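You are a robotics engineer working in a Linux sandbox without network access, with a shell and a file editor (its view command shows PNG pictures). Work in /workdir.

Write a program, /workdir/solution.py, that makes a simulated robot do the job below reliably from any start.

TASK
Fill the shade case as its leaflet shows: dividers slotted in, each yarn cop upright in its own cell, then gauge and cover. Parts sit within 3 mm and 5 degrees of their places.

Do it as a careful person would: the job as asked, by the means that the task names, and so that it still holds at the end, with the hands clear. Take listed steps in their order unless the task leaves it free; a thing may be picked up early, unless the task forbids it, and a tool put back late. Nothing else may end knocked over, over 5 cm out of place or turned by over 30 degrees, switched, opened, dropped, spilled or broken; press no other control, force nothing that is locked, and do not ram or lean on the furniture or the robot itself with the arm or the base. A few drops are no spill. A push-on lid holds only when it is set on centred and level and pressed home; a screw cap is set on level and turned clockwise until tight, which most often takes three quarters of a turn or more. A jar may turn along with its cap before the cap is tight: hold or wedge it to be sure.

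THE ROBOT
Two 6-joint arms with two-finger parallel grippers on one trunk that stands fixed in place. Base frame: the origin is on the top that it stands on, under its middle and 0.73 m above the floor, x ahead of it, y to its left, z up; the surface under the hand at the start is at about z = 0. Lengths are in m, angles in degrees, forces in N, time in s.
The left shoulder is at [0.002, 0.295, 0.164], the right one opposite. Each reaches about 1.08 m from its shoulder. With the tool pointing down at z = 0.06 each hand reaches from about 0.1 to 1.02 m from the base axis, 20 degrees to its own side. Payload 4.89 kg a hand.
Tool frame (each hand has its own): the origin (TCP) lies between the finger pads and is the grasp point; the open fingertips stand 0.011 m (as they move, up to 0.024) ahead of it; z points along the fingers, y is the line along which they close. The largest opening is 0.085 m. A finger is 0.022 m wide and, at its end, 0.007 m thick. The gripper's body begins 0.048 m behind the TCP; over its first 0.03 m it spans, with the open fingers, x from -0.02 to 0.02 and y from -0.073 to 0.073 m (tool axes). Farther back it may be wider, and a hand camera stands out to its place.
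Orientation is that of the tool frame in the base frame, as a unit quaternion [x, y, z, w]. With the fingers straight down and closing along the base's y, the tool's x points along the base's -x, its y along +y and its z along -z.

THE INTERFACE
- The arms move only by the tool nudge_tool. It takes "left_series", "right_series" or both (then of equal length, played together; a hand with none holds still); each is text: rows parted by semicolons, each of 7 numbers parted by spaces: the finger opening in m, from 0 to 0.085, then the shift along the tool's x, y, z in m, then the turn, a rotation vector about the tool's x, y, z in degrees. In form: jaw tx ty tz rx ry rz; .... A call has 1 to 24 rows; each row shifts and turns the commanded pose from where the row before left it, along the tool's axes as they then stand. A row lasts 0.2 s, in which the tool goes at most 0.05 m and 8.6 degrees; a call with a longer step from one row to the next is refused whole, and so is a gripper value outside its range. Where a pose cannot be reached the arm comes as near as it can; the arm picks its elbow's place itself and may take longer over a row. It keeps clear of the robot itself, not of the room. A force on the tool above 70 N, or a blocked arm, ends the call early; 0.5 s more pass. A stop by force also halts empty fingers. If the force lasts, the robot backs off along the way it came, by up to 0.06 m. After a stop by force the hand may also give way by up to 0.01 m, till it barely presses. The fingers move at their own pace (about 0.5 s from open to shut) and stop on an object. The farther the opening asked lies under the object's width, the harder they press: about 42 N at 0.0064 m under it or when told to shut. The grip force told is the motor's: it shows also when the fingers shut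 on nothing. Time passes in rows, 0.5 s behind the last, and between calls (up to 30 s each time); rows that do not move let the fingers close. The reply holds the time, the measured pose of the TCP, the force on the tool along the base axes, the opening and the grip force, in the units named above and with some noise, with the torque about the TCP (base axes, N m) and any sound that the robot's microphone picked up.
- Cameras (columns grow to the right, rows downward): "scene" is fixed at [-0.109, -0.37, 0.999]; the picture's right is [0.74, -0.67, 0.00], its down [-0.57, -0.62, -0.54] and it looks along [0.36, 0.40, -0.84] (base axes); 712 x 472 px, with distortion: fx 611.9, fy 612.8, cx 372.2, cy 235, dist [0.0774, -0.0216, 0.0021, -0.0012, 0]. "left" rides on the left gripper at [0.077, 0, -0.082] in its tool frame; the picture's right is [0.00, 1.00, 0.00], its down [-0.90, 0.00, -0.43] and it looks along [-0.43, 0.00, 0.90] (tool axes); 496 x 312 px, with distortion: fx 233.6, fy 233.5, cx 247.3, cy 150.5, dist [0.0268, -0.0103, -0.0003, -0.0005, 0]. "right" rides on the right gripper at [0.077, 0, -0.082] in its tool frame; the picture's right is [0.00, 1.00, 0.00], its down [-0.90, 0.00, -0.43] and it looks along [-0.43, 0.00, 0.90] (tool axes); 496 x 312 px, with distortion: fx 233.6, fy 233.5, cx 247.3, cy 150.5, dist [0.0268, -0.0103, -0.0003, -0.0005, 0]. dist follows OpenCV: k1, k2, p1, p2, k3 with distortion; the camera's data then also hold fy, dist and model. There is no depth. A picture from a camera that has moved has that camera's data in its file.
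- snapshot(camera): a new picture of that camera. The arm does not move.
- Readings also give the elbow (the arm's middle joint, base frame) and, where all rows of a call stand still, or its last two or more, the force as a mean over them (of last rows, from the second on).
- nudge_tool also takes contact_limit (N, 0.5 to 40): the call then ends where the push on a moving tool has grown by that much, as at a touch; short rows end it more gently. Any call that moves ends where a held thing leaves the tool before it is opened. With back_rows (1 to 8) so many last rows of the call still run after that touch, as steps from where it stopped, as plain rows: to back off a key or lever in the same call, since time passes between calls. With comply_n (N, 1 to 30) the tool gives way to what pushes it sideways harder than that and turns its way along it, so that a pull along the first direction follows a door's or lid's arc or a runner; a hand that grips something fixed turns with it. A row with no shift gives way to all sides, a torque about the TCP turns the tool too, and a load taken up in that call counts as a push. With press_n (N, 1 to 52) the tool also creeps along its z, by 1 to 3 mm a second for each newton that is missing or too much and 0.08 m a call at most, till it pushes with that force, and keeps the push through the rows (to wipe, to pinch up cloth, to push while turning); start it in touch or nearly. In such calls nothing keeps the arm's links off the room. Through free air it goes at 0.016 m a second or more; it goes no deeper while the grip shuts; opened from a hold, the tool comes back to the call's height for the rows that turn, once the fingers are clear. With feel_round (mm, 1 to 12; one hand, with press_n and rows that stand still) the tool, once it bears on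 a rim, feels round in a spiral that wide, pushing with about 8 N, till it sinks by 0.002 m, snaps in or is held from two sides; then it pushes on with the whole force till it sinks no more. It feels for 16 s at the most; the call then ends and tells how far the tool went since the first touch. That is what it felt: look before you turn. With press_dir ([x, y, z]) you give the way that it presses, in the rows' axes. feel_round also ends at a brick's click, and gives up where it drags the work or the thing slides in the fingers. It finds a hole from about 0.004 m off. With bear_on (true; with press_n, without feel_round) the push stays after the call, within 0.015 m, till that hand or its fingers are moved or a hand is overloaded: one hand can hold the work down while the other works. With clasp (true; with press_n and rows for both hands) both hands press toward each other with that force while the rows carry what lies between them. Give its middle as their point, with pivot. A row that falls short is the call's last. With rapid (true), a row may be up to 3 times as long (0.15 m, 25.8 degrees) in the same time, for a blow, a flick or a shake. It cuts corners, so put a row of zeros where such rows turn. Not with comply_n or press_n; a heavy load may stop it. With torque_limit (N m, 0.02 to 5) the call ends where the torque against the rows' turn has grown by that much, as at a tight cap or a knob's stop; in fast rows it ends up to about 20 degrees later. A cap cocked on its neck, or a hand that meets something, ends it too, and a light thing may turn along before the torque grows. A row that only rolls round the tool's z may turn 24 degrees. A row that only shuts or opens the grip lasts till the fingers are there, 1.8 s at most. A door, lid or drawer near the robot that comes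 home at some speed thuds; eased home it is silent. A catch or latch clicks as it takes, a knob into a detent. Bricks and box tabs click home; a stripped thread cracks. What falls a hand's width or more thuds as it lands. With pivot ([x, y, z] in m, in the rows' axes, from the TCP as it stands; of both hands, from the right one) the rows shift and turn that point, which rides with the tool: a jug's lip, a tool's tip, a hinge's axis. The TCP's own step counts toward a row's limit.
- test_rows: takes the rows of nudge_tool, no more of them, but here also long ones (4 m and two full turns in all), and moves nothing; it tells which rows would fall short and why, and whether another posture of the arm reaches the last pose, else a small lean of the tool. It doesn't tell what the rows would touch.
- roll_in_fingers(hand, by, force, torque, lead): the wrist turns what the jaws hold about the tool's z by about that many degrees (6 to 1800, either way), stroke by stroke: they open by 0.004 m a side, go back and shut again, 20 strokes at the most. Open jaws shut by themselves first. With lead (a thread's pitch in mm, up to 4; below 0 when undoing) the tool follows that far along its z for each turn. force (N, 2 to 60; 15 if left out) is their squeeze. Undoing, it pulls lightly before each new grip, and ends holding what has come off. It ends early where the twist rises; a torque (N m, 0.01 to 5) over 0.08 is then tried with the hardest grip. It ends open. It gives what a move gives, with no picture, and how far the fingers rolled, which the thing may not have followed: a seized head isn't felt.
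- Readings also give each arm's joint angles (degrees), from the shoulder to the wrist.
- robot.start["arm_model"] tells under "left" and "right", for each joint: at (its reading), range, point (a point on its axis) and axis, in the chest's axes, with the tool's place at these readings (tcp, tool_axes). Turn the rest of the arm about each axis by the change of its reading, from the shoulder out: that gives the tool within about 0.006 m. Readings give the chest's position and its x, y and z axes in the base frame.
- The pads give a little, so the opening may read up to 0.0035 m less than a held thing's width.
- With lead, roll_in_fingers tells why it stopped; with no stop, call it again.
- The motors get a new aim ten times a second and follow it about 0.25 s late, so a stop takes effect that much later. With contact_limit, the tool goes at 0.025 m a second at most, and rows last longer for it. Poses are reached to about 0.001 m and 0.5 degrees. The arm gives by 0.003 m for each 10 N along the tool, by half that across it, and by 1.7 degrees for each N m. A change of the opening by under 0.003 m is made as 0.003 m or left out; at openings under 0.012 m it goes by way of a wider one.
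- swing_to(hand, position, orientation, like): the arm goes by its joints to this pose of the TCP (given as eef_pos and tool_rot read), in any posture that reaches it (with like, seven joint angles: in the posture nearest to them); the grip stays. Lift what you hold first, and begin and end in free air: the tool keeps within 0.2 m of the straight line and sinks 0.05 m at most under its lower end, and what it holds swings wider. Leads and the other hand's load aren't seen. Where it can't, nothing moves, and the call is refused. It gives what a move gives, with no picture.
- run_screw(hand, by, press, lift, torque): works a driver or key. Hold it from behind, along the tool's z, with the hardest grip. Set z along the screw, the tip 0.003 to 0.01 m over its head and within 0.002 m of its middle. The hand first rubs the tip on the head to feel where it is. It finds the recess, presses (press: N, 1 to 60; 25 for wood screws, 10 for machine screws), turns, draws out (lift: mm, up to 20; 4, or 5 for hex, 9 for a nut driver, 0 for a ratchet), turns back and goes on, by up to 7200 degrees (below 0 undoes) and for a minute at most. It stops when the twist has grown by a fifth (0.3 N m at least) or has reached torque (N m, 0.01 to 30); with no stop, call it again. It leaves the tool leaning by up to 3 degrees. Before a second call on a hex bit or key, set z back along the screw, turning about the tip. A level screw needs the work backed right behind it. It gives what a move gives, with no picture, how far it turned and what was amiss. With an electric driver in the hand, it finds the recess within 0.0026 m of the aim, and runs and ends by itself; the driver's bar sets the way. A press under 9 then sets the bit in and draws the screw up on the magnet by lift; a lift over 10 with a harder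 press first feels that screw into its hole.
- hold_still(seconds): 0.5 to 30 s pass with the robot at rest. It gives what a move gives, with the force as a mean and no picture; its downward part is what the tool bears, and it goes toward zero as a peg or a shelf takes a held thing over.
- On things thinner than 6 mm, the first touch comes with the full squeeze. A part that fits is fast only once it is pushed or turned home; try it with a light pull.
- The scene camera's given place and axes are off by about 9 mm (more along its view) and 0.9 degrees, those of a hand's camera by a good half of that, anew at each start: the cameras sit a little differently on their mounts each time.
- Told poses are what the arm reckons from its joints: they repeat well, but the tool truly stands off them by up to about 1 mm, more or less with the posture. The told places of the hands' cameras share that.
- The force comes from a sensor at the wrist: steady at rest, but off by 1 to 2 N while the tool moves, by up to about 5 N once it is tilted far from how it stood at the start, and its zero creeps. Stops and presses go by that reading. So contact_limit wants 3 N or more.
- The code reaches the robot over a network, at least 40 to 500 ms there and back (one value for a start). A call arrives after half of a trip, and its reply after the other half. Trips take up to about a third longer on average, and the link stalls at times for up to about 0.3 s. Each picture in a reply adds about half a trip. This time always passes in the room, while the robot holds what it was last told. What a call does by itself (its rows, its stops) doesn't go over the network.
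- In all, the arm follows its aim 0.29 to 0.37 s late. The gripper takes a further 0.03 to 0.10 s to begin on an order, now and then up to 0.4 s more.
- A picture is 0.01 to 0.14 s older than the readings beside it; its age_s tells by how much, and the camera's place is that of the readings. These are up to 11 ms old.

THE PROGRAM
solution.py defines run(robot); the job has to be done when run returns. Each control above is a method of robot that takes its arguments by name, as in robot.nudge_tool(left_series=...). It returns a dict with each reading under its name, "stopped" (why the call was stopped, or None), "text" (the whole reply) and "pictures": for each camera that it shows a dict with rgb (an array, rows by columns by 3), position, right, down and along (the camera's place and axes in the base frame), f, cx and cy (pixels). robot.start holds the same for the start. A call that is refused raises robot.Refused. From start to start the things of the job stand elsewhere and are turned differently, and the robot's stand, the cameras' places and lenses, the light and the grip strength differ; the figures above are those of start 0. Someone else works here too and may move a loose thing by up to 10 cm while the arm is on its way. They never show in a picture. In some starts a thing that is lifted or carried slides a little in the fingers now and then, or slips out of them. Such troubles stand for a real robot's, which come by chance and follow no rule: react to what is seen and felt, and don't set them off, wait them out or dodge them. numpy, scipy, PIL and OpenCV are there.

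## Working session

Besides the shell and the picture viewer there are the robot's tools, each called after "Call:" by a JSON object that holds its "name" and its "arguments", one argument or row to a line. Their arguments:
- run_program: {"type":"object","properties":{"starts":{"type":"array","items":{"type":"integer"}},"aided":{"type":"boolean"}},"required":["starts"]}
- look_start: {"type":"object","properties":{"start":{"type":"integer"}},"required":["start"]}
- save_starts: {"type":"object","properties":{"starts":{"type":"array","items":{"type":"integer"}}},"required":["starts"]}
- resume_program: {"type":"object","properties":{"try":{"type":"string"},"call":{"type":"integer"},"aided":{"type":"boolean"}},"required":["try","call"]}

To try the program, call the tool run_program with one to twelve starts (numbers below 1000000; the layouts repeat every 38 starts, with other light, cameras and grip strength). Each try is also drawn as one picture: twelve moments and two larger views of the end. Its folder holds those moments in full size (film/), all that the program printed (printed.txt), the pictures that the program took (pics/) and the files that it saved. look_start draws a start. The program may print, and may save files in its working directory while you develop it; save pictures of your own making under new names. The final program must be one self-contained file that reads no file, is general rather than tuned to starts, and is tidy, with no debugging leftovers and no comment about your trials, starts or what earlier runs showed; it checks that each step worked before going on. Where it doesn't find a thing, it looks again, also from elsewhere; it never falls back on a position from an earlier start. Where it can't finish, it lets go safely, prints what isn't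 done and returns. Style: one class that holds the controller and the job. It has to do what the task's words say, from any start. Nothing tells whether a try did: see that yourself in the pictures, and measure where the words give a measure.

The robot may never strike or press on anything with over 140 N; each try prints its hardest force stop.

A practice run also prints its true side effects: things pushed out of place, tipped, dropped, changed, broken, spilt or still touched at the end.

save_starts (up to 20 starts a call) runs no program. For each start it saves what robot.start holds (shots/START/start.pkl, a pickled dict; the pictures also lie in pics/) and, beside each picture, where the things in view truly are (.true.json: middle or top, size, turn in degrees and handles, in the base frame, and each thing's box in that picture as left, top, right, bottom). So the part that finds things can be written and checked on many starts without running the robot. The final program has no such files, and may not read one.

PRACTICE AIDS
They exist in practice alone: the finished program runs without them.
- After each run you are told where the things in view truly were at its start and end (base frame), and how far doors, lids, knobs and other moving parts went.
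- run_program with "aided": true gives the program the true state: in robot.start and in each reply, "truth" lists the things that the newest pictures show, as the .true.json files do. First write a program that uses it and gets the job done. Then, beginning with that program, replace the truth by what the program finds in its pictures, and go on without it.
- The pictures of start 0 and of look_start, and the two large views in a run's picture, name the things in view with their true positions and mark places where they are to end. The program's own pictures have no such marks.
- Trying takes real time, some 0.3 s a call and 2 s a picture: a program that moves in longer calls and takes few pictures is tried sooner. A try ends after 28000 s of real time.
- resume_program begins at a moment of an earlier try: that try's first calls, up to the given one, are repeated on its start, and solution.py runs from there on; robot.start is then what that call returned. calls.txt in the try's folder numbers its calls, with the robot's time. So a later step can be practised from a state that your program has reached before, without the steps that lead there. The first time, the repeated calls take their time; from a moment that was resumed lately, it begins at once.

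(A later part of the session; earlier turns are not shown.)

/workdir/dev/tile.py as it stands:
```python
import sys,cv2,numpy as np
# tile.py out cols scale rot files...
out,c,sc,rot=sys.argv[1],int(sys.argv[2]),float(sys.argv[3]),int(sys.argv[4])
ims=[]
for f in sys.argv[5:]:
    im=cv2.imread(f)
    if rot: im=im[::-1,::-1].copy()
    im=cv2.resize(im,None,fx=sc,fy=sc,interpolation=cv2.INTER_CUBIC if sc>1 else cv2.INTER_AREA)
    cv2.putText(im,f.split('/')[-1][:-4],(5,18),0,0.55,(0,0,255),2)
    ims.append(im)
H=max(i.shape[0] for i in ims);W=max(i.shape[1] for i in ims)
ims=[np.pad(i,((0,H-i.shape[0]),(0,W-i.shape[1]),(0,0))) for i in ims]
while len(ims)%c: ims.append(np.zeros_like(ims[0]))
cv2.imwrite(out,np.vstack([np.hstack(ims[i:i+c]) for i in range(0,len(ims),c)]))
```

Call:
{"name": "run_program", "arguments": {
  "starts": [0],
  "aided": true
}}

```text
start 0: the program ran to its end; ended at 116 s after 66 calls; force stops 0; side effects: shade long is still touched; picture: runs/009_start0/film.png
truly, at the start (base frame, m): long divider middle [0.225, 0.37, 0.026], turned -90.0 degrees; long divider middle [0.275, 0.37, 0.026], turned -90.0 degrees; short divider middle [0.42, -0.07, 0.026], turned 0.0 degrees; short divider middle [0.42, -0.11, 0.026], turned 0.0 degrees; short divider middle [0.42, -0.15, 0.026], turned 0.0 degrees; red yarn cop middle [0.402, -0.405, 0.018], turned -1.0 degrees; pink yarn cop middle [0.202, -0.013, 0.044], turned 88.0 degrees; orange yarn cop middle [0.491, -0.263, 0.044], turned -149.0 degrees; yellow yarn cop middle [0.434, -0.221, 0.044], turned -90.0 degrees; green yarn cop middle [0.28, -0.339, 0.044], turned 48.0 degrees; teal yarn cop middle [0.375, -0.276, 0.044], turned -100.0 degrees; blue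 yarn cop middle [0.296, -0.084, 0.044], turned 159.0 degrees; purple yarn cop middle [0.229, -0.272, 0.044], turned 177.0 degrees; white yarn cop middle [0.524, 0.003, 0.044], turned 31.0 degrees; grey yarn cop middle [0.298, -0.157, 0.044], turned -118.0 degrees; brown yarn cop middle [0.498, -0.203, 0.044], turned -12.0 degrees
truly, at the end (base frame, m): long divider middle [0.225, 0.37, 0.026], turned -90.0 degrees; long divider middle [0.381, 0.09, 0.088], turned -90.0 degrees; short divider middle [0.42, -0.07, 0.026], turned 0.0 degrees; short divider middle [0.42, -0.11, 0.026], turned 0.0 degrees; short divider middle [0.42, -0.15, 0.026], turned 0.0 degrees; red yarn cop middle [0.402, -0.405, 0.018], turned -1.0 degrees; pink yarn cop middle [0.202, -0.013, 0.044], turned 88.0 degrees; orange yarn cop middle [0.491, -0.263, 0.044], turned -148.0 degrees; yellow yarn cop middle [0.434, -0.221, 0.044], turned -90.0 degrees; green yarn cop middle [0.28, -0.339, 0.044], turned 48.0 degrees; purple yarn cop middle [0.229, -0.272, 0.044], turned 177.0 degrees; white yarn cop middle [0.524, 0.003, 0.044], turned 31.0 degrees; brown yarn cop middle [0.498, -0.203, 0.044], turned -12.0 degrees; black yarn cop middle [0.505, -0.394, 0.018], turned -1.0 degrees; brass wraps gauge middle [0.33, 0.39, 0.032], turned -90.0 degrees; clear case cover middle [0.493, 0.443, 0.062], turned -162.0 degrees
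t [0.3806 0.0645 0.0675] err [-0.5  0.5 13.8] [-0.73  0.08 -0.02] F [-0.8, 0.4, 1.1] [-0.03, -0.02, -0.05] w 0.004 38.1 t 93.8 []
up right at [0.381  0.0637 0.0933] err [-0.1 -0.3 -0.4] [0.16 0.   0.14] F [-0.2, -0.3, -0.8] [0.05, -0.03, -0.01] w 0.004 37.8 t 95.2 []
--- errors -0.65 0.73 0.03
over right at [0.3806 0.0654 0.094 ] err [ 0.7 -0.2  0.3] [ 0.12 -0.    0.29] F [-0.4, 0.3, -0.6] [-0.04, -0.07, 0.01] w 0.004 37.8 t 96.1 []
touch right at [0.3803 0.0654 0.0865] err [ 0.4 -0.2 -0.2] [-0.04 -0.    0.29] F [-0.3, 0.0, 0.6] [0.0, -0.04, 0.02] w 0.004 38.5 t 97.6 []
wigA right at [0.3794 0.066  0.0707] err [ -0.5   0.4 -16. ] [ 0.12 -0.    0.29] F [-0.1, 0.4, 0.5] [-0.06, -0.02, 0.02] t 101.2
z -18.96265259626673
level right at [0.3799 0.0663 0.0682] err [-0.   0.7  0.5] [-0.08 -0.08  0.29] F [-0.3, 0.1, 2.3] [-0.03, -0.05, 0.02] w 0.004 37.3 t 102.1 []
STOP stopped in row 3 (right hand): the force on the tool changed by as much as was asked; the commanded pose now lies on the row's line, as far along as the tool got
down right at [0.3801 0.0663 0.0679] err [ 0.2  0.7 14.2] [-0.32 -0.16  0.29] F [-0.8, -0.4, 1.9] [-0.02, -0.12, 0.02] w 0.004 37.6 t 103.2 []
up right at [0.38   0.065  0.0933] err [ 0.1 -0.6 -0.4] [ 0.32  0.   -0.19] F [-0.1, 0.6, -1.4] [-0.08, -0.03, 0.0] w 0.004 37.7 t 104.6 []
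--- errors -0.4 -0.15 -0.38
over right at [0.3808 0.0641 0.0933] err [ 0.1 -0.6 -0.4] [ 0.44  0.01 -0.27] F [0.1, 0.2, 0.0] [-0.03, 0.01, 0.0] w 0.004 38.0 t 105.5 []
touch right at [0.3807 0.0641 0.0867] err [ 0.  -0.6  0. ] [ 0.44  0.01 -0.27] F [-0.2, -0.3, 0.3] [0.05, -0.04, 0.02] w 0.004 37.7 t 107.0 []
wigA right at [0.3809 0.0654 0.0709] err [  0.2   0.7 -15.8] [ 0.36  0.09 -0.27] F [-0.4, 0.2, -0.3] [-0.04, -0.07, 0.0] t 110.6
z -18.762652596266708
level right at [0.381  0.0652 0.0686] err [0.3 0.5 0.7] [ 0.32 -0.   -0.43] F [-0.1, -0.5, 1.1] [0.0, 0.1, -0.03] w 0.004 38.1 t 111.5 []
STOP stopped in row 3 (right hand): the force on the tool changed by as much as was asked; the commanded pose now lies on the row's line, as far along as the tool got
down right at [0.3811 0.0656 0.068 ] err [ 0.4  0.9 14.3] [ 0.16 -0.   -0.43] F [0.0, -0.2, 0.8] [-0.04, -0.02, 0.01] w 0.004 38.1 t 112.8 []
up right at [0.3806 0.0636 0.0936] err [-0.1 -1.1 -0.1] [0.41 0.24 0.06] F [-1.3, -0.2, -0.3] [0.01, -0.19, 0.01] w 0.004 38.4 t 114.1 []
 right at [0.3807 0.0639 0.1075] err [ 0.1 -1.  -0.2] [0.49 0.32 0.16] F [-0.6, 0.0, -0.5] [0.01, -0.09, 0.0] w 0.004 37.5 t 115.4 []
```

```bash
cd /workdir; R=$(ls -d runs/*|tail -1); cat $R/printed.txt | sed 's/  */ /g; s/STOP.*/STOP/' | head -120;  python3 dev/tile.py dev/v/t.png 3 1.3 1 $R/[abcd]?.png
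```

```text
 left at [0.5001 0.5013 0.3 ] err [0.1 1.3 0. ] [-0.34 0. 0.23] F [0.3, -0.5, 0.7] [0.1, 0.04, 0.02] w 0.0853 0.1 t 2.9 []
 right at [0.3597 0.0001 0.1994] err [-0.3 0.1 -0.6] [-0. -0.16 0.08] F [-0.4, 0.2, 0.2] [-0.04, -0.07, 0.01] w 0.0244 0.1 t 6.2 []
 right at [0.2753 0.3446 0.1195] err [ 0.3 -0.4 -0.5] [ 0.08 -0.08 0. ] F [-0.8, -0.3, 0.2] [0.04, -0.12, 0.01] w 0.0244 0.1 t 9.1 []
 right at [0.2758 0.3445 0.0507] err [ 0.8 -0.5 -0.3] [ 0.08 -0.08 0. ] F [-0.5, -0.1, 0.9] [0.02, -0.07, 0.02] w 0.0244 0.1 t 12.8 []
 right at [0.2757 0.3445 0.0507] err [ 0.7 -0.5 -0.3] [ 0.08 -0.08 0. ] F [-0.8, 0.1, 1.0] [0.0, -0.11, 0.01] w 0.004 38.5 t 14.4 []
 right at [0.2755 0.3443 0.1193] err [ 0.5 -0.7 -0.7] [ 0.08 -0.08 0. ] F [-1.1, -0.3, -0.3] [0.05, -0.15, -0.01] w 0.004 37.8 t 16.1 []
 right at [0.3813 0.0649 0.1068] err [ 0.7 0. -0.9] [ 0.08 -0.08 0. ] F [-0.4, 0.7, -0.1] [-0.1, -0.06, 0.01] w 0.004 38.2 t 18.6 []
--- errors 0 0 0
over right at [0.3814 0.0647 0.0926] err [ 0.8 -0.1 -1.1] [ 0.04 -0.08 -0. ] F [-0.6, 0.6, -0.1] [-0.1, -0.09, 0.01] w 0.004 37.9 t 19.7 []
STOP
touch right at [0.381 0.0651 0.0884] err [0.4 0.3 1.7] [-0.04 0. -0.16] F [-1.3, -0.1, -0.1] [0.07, -0.02, -0.06] w 0.004 37.7 t 21.3 []
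wigA right at [0.3799 0.0647 0.0803] err [-0.7 -0.1 -8.1] [ 0.04 -0.08 -0. ] F [-0.4, 0.0, 1.2] [0.01, -0.08, 0.01] t 24.9
z -9.362652596266715
wigB right at [0.3808 0.0634 0.0716] err [ 0.2 -0.4 -8.7] [-0.37 -0. 0.16] F [-2.6, -0.7, 0.6] [-0.03, -0.07, -0.12] t 28.8
z -18.062652596266716
level right at [0.3808 0.0653 0.0693] err [0.2 0.4 0.7] [-0. -0.16 0.16] F [-1.1, -0.9, 1.0] [-0.01, -0.06, -0.02] w 0.004 38.1 t 29.7 []
down right at [0.3808 0.0652 0.0566] err [0.2 0.3 2.9] [ 0.08 -0.08 0.16] F [-2.1, 0.0, 7.6] [-0.18, -0.16, 0.05] w 0.004 38.0 t 31.4 []
up right at [0.3805 0.0653 0.0942] err [-0.1 0.4 0.5] [-0.08 -0.08 0.16] F [-0.2, 0.2, -0.3] [-0.03, -0.03, -0.01] w 0.004 38.4 t 33.4 []
--- errors 0.27 -0.46 -0.37
over right at [0.3815 0.0645 0.0939] err [0.1 0.1 0.2] [-0.2 -0.16 -0.04] F [-0.6, 0.1, -0.5] [0.0, -0.08, 0.01] w 0.004 37.7 t 34.3 []
touch right at [0.3812 0.0644 0.0875] err [-0.2 0. 0.8] [-0.2 0.01 -0.03] F [-0.9, 0.0, -0.4] [0.0, -0.1, -0.01] w 0.004 37.8 t 35.8 []
wigA right at [0.3812 0.0647 0.0798] err [-0.2 0.3 -6.9] [0.12 0. 0.21] F [-2.0, -1.6, 1.6] [-0.05, -0.02, 0.09] t 39.4
z -9.86265259626673
wigB right at [0.3812 0.0636 0.0729] err [-0.2 0.2 -6.9] [-0.2 0.16 0.21] F [-3.5, 0.2, 0.6] [-0.08, -0.06, 0.08] t 43.3
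z -16.76265259626672
level right at [0.381 0.0644 0.0707] err [-0.4 -0. 0.8] [ 0.24 -0.08 0.29] F [-3.4, -2.1, 2.3] [0.01, -0.01, 0.04] w 0.004 37.8 t 44.2 []
STOP
down right at [0.381 0.0656 0.0564] err [-0.4 1.2 2.7] [-0. -0.16 0.37] F [-1.0, 0.0, 1.9] [-0.02, -0.08, 0.03] w 0.004 37.6 t 46.5 []
up right at [0.3821 0.0634 0.0938] err [ 0.7 -1. 0.1] [ 0. 0.16 -0.28] F [-0.9, 0.5, -0.5] [-0.07, -0.13, -0.01] w 0.004 37.8 t 48.2 []
--- errors -0.97 0.63 0.33
over right at [0.3806 0.0647 0.0934] err [ 1.4 -0.8 -0.3] [ 0.2 0.24 -0.33] F [-0.4, 0.5, -0.2] [-0.08, -0.06, 0.0] w 0.004 38.2 t 49.1 []
touch right at [0.3801 0.0651 0.0871] err [ 0.9 -0.4 0.4] [ 0.12 0.16 -0.17] F [0.0, 1.1, 0.0] [-0.16, -0.15, 0.06] w 0.004 37.8 t 50.6 []
wigA right at [0.3798 0.0653 0.0822] err [ 0.6 -0.2 -4.5] [ 0.93 0.16 -0.33] F [-1.0, 0.8, 3.1] [0.35, -0.12, 0.03] t 54.2
z -7.462652596266716
wigB right at [0.3798 0.0651 0.0817] err [ 0.6 0.6 -0.5] [ 0.93 0. -0.41] F [-0.6, 3.5, 4.5] [0.37, -0.03, 0.04] t 58.1
z -7.962652596266717
level right at [0.3803 0.0659 0.0791] err [1.1 0.4 0.4] [ 0.65 0.33 -0.49] F [-0.4, -0.8, 4.2] [0.34, -0.11, 0.05] w 0.004 37.7 t 59.0 []
STOP
down right at [0.3802 0.0656 0.0679] err [ 1. 0.1 14.2] [ 0.65 0.33 -0.33] F [0.0, 0.2, 1.4] [-0.07, -0.06, 0.04] w 0.004 37.9 t 61.1 []
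up right at [0.3785 0.0654 0.0938] err [-0.7 -0.1 0.1] [-0.4 -0.08 0.16] F [-0.1, 0.0, -0.7] [-0.01, -0.02, 0.0] w 0.004 37.3 t 62.4 []
--- errors 0.21 0.46 0.03
over right at [0.3801 0.0652 0.0936] err [-0.7 -0.1 -0.1] [-0.45 -0.08 -0.03] F [-1.0, 0.5, -0.1] [-0.05, -0.16, 0.0] w 0.004 38.0 t 63.3 []
touch right at [0.3798 0.0654 0.0862] err [-1. 0.1 -0.5] [-0.45 -0.08 -0.03] F [-0.2, 0.3, -0.1] [-0.04, -0.03, 0.01] w 0.004 38.1 t 64.8 []
wigA right at [0.3802 0.0654 0.0717] err [ -0.6 0.1 -15. ] [-0.53 0. -0.19] F [-2.1, 0.1, 0.7] [-0.07, -0.15, -0.06] t 68.4
z -17.962652596266725
level right at [0.3805 0.0663 0.0693] err [-0.3 0.9 0.6] [-0.24 -0.08 0.29] F [-0.3, 1.1, 2.1] [0.06, 0.01, -0.05] w 0.004 38.1 t 69.3 []
STOP
down right at [0.3802 0.0658 0.0679] err [-0.6 0.4 14.2] [ 0.24 -0.08 0.29] F [-0.6, 0.2, 1.4] [0.1, -0.06, 0.01] w 0.004 38.3 t 70.7 []
up right at [0.3807 0.0653 0.0936] err [-0.1 -0.1 -0.1] [-0.97 -0. -0.19] F [-1.0, 0.2, 0.1] [-0.03, -0.17, -0.01] w 0.004 37.8 t 72.0 []
--- errors 0.87 0.63 -0.4
over right at [0.3814 0.0657 0.093 ] err [-0.6 0.2 -0.7] [-1.01 0.01 -0.25] F [-0.2, 0.5, -0.4] [-0.07, -0.04, 0.0] w 0.004 38.1 t 72.9 []
touch right at [0.3819 0.066 0.0866] err [-0.1 0.5 -0.1] [-1.01 0.01 -0.25] F [-0.9, 0.3, 0.1] [-0.02, -0.14, 0.01] w 0.004 37.3 t 74.5 []
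wigA right at [0.3816 0.0664 0.0713] err [ -0.4 0.9 -15.4] [-1.18 0.01 -0.41] F [-1.5, 0.9, 0.4] [-0.14, -0.12, -0.05] t 78.0
z -18.36265259626671
level right at [0.382 0.066 0.0692] err [0. 0.5 0.9] [-0.4 0.08 -0.25] F [-2.0, -1.0, 2.6] [0.3, -0.05, -0.15] w 0.004 38.2 t 78.9 []
STOP
down right at [0.382 0.0662 0.068 ] err [ 0. 0.7 14.3] [-0.32 -0.16 -0.25] F [-1.0, -0.7, 1.7] [-0.07, -0.07, -0.04] w 0.004 37.9 t 80.1 []
up right at [0.3813 0.0656 0.0934] err [-0.7 0.1 -0.3] [-0.65 0.16 0.24] F [-0.1, 0.0, 0.1] [-0.01, -0.01, 0.0] w 0.004 37.7 t 81.4 []
--- errors 0.71 -0.93 0.18
over right at [0.3809 0.0639 0.0935] err [-0.2 0. -0.2] [-0.61 0.07 0.31] F [-0.3, 0.6, -0.5] [-0.08, -0.05, 0.0] w 0.004 37.8 t 82.4 []
touch right at [0.3809 0.0645 0.0872] err [-0.2 0.6 0.5] [-0.53 -0.01 0.31] F [-1.0, 0.3, 0.2] [-0.04, -0.14, 0.01] w 0.004 38.3 t 83.9 []
wigA right at [0.3812 0.0641 0.0774] err [ 0.1 0.2 -9.3] [-0.61 0.08 -0.02] F [-1.7, 0.4, 0.5] [-0.07, -0.01, -0.09] t 87.4
z -12.262652596266715
wigB right at [0.3812 0.064 0.0731] err [ 0.1 1.1 -4.3] [-0.77 0.08 -0.34] F [-1.2, 1.8, 0.3] [-0.1, -0.1, -0.02] t 91.3
z -16.562652596266712
level right at [0.3808 0.0645 0.0702] err [-0.3 0.5 0.1] [-0.81 0.16 -0.02] F [-1.1, 1.5, 1.2] [-0.07, -0.03, -0.05] w 0.004 37.7 t 92.3 []
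STOP
down right at [0.3806 0.0645 0.0675] err [-0.5 0.5 13.8] [-0.73 0.08 -0.02] F [-0.8, 0.4, 1.1] [-0.03, -0.02, -0.05] w 0.004 38.1 t 93.8 []
up right at [0.381 0.0637 0.0933] err [-0.1 -0.3 -0.4] [0.16 0. 0.14] F [-0.2, -0.3, -0.8] [0.05, -0.03, -0.01] w 0.004 37.8 t 95.2 []
--- errors -0.65 0.73 0.03
over right at [0.3806 0.0654 0.094 ] err [ 0.7 -0.2 0.3] [ 0.12 -0. 0.29] F [-0.4, 0.3, -0.6] [-0.04, -0.07, 0.01] w 0.004 37.8 t 96.1 []
touch right at [0.3803 0.0654 0.0865] err [ 0.4 -0.2 -0.2] [-0.04 -0. 0.29] F [-0.3, 0.0, 0.6] [0.0, -0.04, 0.02] w 0.004 38.5 t 97.6 []
wigA right at [0.3794 0.066 0.0707] err [ -0.5 0.4 -16. ] [ 0.12 -0. 0.29] F [-0.1, 0.4, 0.5] [-0.06, -0.02, 0.02] t 101.2
z -18.96265259626673
level right at [0.3799 0.0663 0.0682] err [-0. 0.7 0.5] [-0.08 -0.08 0.29] F [-0.3, 0.1, 2.3] [-0.03, -0.05, 0.02] w 0.004 37.3 t 102.1 []
STOP
down right at [0.3801 0.0663 0.0679] err [ 0.2 0.7 14.2] [-0.32 -0.16 0.29] F [-0.8, -0.4, 1.9] [-0.02, -0.12, 0.02] w 0.004 37.6 t 103.2 []
up right at [0.38 0.065 0.0933] err [ 0.1 -0.6 -0.4] [ 0.32 0. -0.19] F [-0.1, 0.6, -1.4] [-0.08, -0.03, 0.0] w 0.004 37.7 t 104.6 []
--- errors -0.4 -0.15 -0.38
over right at [0.3808 0.0641 0.0933] err [ 0.1 -0.6 -0.4] [ 0.44 0.01 -0.27] F [0.1, 0.2, 0.0] [-0.03, 0.01, 0.0] w 0.004 38.0 t 105.5 []
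touch right at [0.3807 0.0641 0.0867] err [ 0. -0.6 0. ] [ 0.44 0.01 -0.27] F [-0.2, -0.3, 0.3] [0.05, -0.04, 0.02] w 0.004 37.7 t 107.0 []
wigA right at [0.3809 0.0654 0.0709] err [ 0.2 0.7 -15.8] [ 0.36 0.09 -0.27] F [-0.4, 0.2, -0.3] [-0.04, -0.07, 0.0] t 110.6
z -18.762652596266708
level right at [0.381 0.0652 0.0686] err [0.3 0.5 0.7] [ 0.32 -0. -0.43] F [-0.1, -0.5, 1.1] [0.0, 0.1, -0.03] w 0.004 38.1 t 111.5 []
STOP
down right at [0.3811 0.0656 0.068 ] err [ 0.4 0.9 14.3] [ 0.16 -0. -0.43] F [0.0, -0.2, 0.8] [-0.04, -0.02, 0.01] w 0.004 38.1 t 112.8 []
up right at [0.3806 0.0636 0.0936] err [-0.1 -1.1 -0.1] [0.41 0.24 0.06] F [-1.3, -0.2, -0.3] [0.01, -0.19, 0.01] w 0.004 38.4 t 114.1 []
 right at [0.3807 0.0639 0.1075] err [ 0.1 -1. -0.2] [0.49 0.32 0.16] F [-0.6, 0.0, -0.5] [0.01, -0.09, 0.0] w 0.004 37.5 t 115.4 []
```

View /workdir/dev/v/t.png

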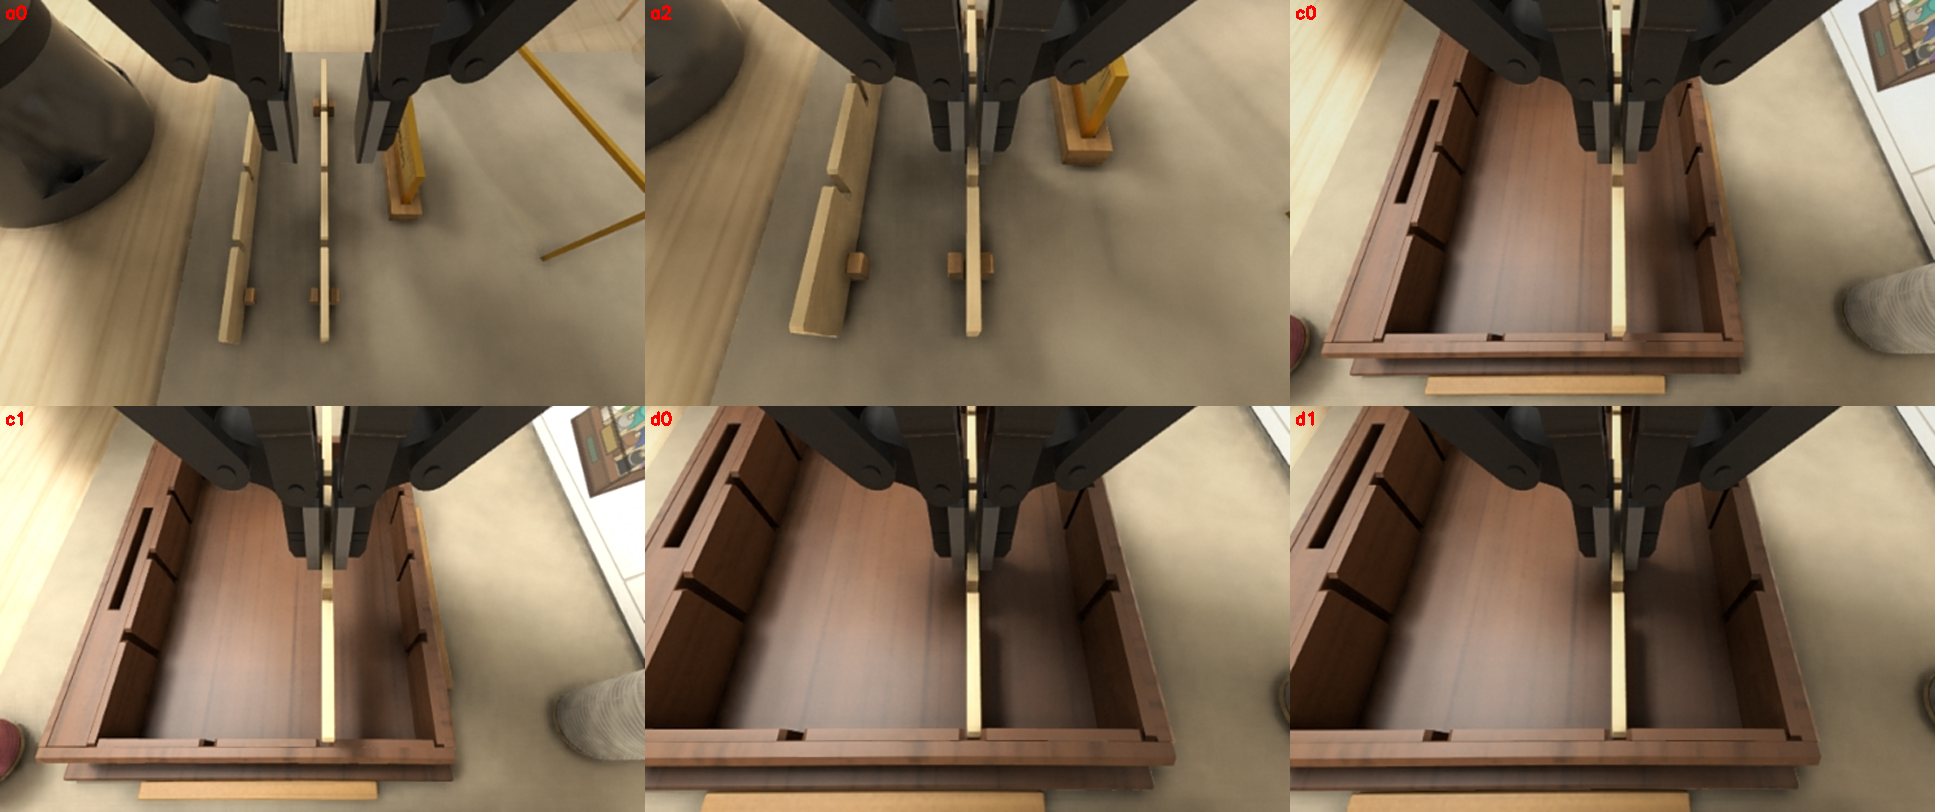

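```bash
cd /workdir; ls; ls dev runs; cat dev/base.py; cat dev/cam.py
```

```text
dev
pics
runs
shots
solution.py
start0
dev:
ba.py
base.py
cam.py
casefit.py
m0.pkl
mont.py
o1.py
o2.py
tile.py
v

runs:
002_start1
004_start0
005_start0
006_start0
007_start0
008_start0
009_start0
import numpy as np, cv2, pickle, time
from scipy.spatial.transform import Rotation as Rot
np.set_printoptions(suppress=True,linewidth=200)
DOWN=np.diag([-1.,1.,-1.])
def Rz(d): return Rot.from_euler('z',d,degrees=True).as_matrix()
def Ry(d): return Rot.from_euler('y',d,degrees=True).as_matrix()
def Rx(d): return Rot.from_euler('x',d,degrees=True).as_matrix()
CAMP=np.array([0.077,0,-0.082])
class B:
    def __init__(s,robot):
        s.r=robot; s.last=robot.start; s.jaw={'left':.085,'right':.085}; s.n=0
        s.cmd={h:s.pose(h) for h in s.jaw}
    def pose(s,h):
        return np.array(s.last[h+'_eef_pos']),Rot.from_quat(s.last[h+'_tool_rot']).as_matrix()
    def go(s,h,p=None,R=None,jaw=None,step=0.045,wait=0,tag='',**kw):
        p0,R0=s.cmd[h]
        if R is None: R=R0
        if p is None: p=p0
        if jaw is not None: s.jaw[h]=jaw
        p=np.array(p,float)
        rv=Rot.from_matrix(R0.T@R).as_rotvec()
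        n=int(max(1,np.ceil(np.linalg.norm(p-p0)/step),np.ceil(np.degrees(np.linalg.norm(rv))/8)))
        rows=[];Rc=R0
        for i in range(n):
            d=Rc.T@(p-p0)/n
            rows.append(' '.join('%.6f'%v for v in [s.jaw[h],*d,*np.degrees(rv/n)]))
            Rc=Rc@Rot.from_rotvec(rv/n).as_matrix()
        rows+=['%.4f 0 0 0 0 0 0'%s.jaw[h]]*wait
        s.cmd[h]=(p,R)
        for i in range(0,len(rows),24):
            s.last=s.r.nudge_tool(**{h+'_series':'; '.join(rows[i:i+24])},**kw)
            if s.last['stopped']: print('STOP',s.last['stopped']); s.cmd[h]=s.pose(h); break
        p1,R1=s.pose(h); L=s.last
        print(tag,h,'at',p1,'err',np.round((p1-p)*1000,1),np.round(np.degrees(Rot.from_matrix(R1@R.T).as_rotvec()),2),'F',L[h+'_wrist_force'],L[h+'_wrist_torque'],'w',L[h+'_width'],L[h+'_finger_force'],'t',L['clock'],[k for k in L if 'sound' in k or 'heard' in k])
        return s.last
    def camgo(s,h,c,R):
        return s.go(h,np.array(c)-R@CAMP,R,wait=2)
    def view(s,h,name,tgt,dist,az,tilt):
        R=Rz(az)@Ry(-tilt)@DOWN
        al=R@np.array([-0.43,0,0.903])
        s.camgo(h,np.array(tgt)-dist*al,R); s.snap(h,name)
    def snap(s,h,name):
        r=s.r.snapshot(camera=h)
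        p=r['pictures'][h]
        pickle.dump(dict(pic=p,read={k:v for k,v in s.last.items() if k!='pictures'}),open(name+'.pkl','wb'))
        cv2.imwrite(name+'.png',p['rgb'][...,::-1])
        return r
    def path(s,h,poses,tag='',**kw):
        p0,R0=s.cmd[h]; rows=[]
        for p,R in poses:
            rows.append(' '.join('%.6f'%v for v in [s.jaw[h],*(R0.T@(p-p0)),*np.degrees(Rot.from_matrix(R0.T@R).as_rotvec())])); p0,R0=p,R
        s.cmd[h]=(p0,R0)
        s.last=L=s.r.nudge_tool(**{h+'_series':'; '.join(rows)},**kw)
        p1,R1=s.pose(h)
        if L['stopped']: print('STOP',L['stopped'][:100]); s.cmd[h]=(p1,R1)
        print(tag,h,'at',p1,'err',np.round((p1-p0)*1000,1),np.round(np.degrees(Rot.from_matrix(R1@R0.T).as_rotvec()),2),'F',L[h+'_wrist_force'],L[h+'_wrist_torque'],'t',L['clock'])
        if 'press_n' in kw: s.cmd[h]=(np.r_[p0[:2],p1[2]],R0)
        return L
import numpy as np, cv2, pickle, json
def load_start(s): return pickle.load(open(f'/workdir/shots/{s}/start.pkl','rb'))
def truth(s):
    T={}
    for c in ('scene','left','right'):
        for t in json.load(open(f'/workdir/shots/{s}/pics/000_{c}.true.json'))['things']:
            T[(t['name'],tuple(t['centre']))]=t
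    return list(T.values())
def RC(p):
    R=np.array([p['right'],p['down'],p['along']],float).T
    U,_,V=np.linalg.svd(R); return U@V,np.array(p['position'],float)
def proj(p,X,R=None,c=None):
    if R is None: R,c=RC(p)
    q=(np.asarray(X)-c)@R
    z=np.maximum(q[...,2],1e-3)
    x=q[...,0]/z;y=q[...,1]/z
    k1,k2,p1,p2,k3=p['dist']
    r2=np.minimum(x*x+y*y,3)
    d=1+k1*r2+k2*r2*r2
    return np.stack([p['cx']+p['f']*(x*d+2*p1*x*y+p2*(r2+2*x*x)),p['cy']+p['fy']*(y*d+p1*(r2+2*y*y)+2*p2*x*y)],-1)
def rays(p,uv,R=None):
    if R is None: R,_=RC(p)
    K=np.array([[p['f'],0,p['cx']],[0,p['fy'],p['cy']],[0,0,1]])
    n=cv2.undistortPoints(np.asarray(uv,float).reshape(-1,1,2),K,np.array(p['dist'],float)).reshape(-1,2)
    return np.c_[n,np.ones(len(n))]@R.T
def onplane(p,uv,z,R=None,c=None):
    if R is None: R,c=RC(p)
    d=rays(p,uv,R); return c+d*((z-c[2])/d[:,2])[:,None]
def ortho(p,z,xr,yr,res,R=None,c=None):
    xs=np.arange(xr[1],xr[0],-res);ys=np.arange(yr[1],yr[0],-res)
    X=np.stack(np.broadcast_arrays(xs[:,None],ys[None,:],z),-1)
    uv=proj(p,X,R,c).astype(np.float32)
    return cv2.remap(p['rgb'],uv[...,0],uv[...,1],cv2.INTER_CUBIC)
```

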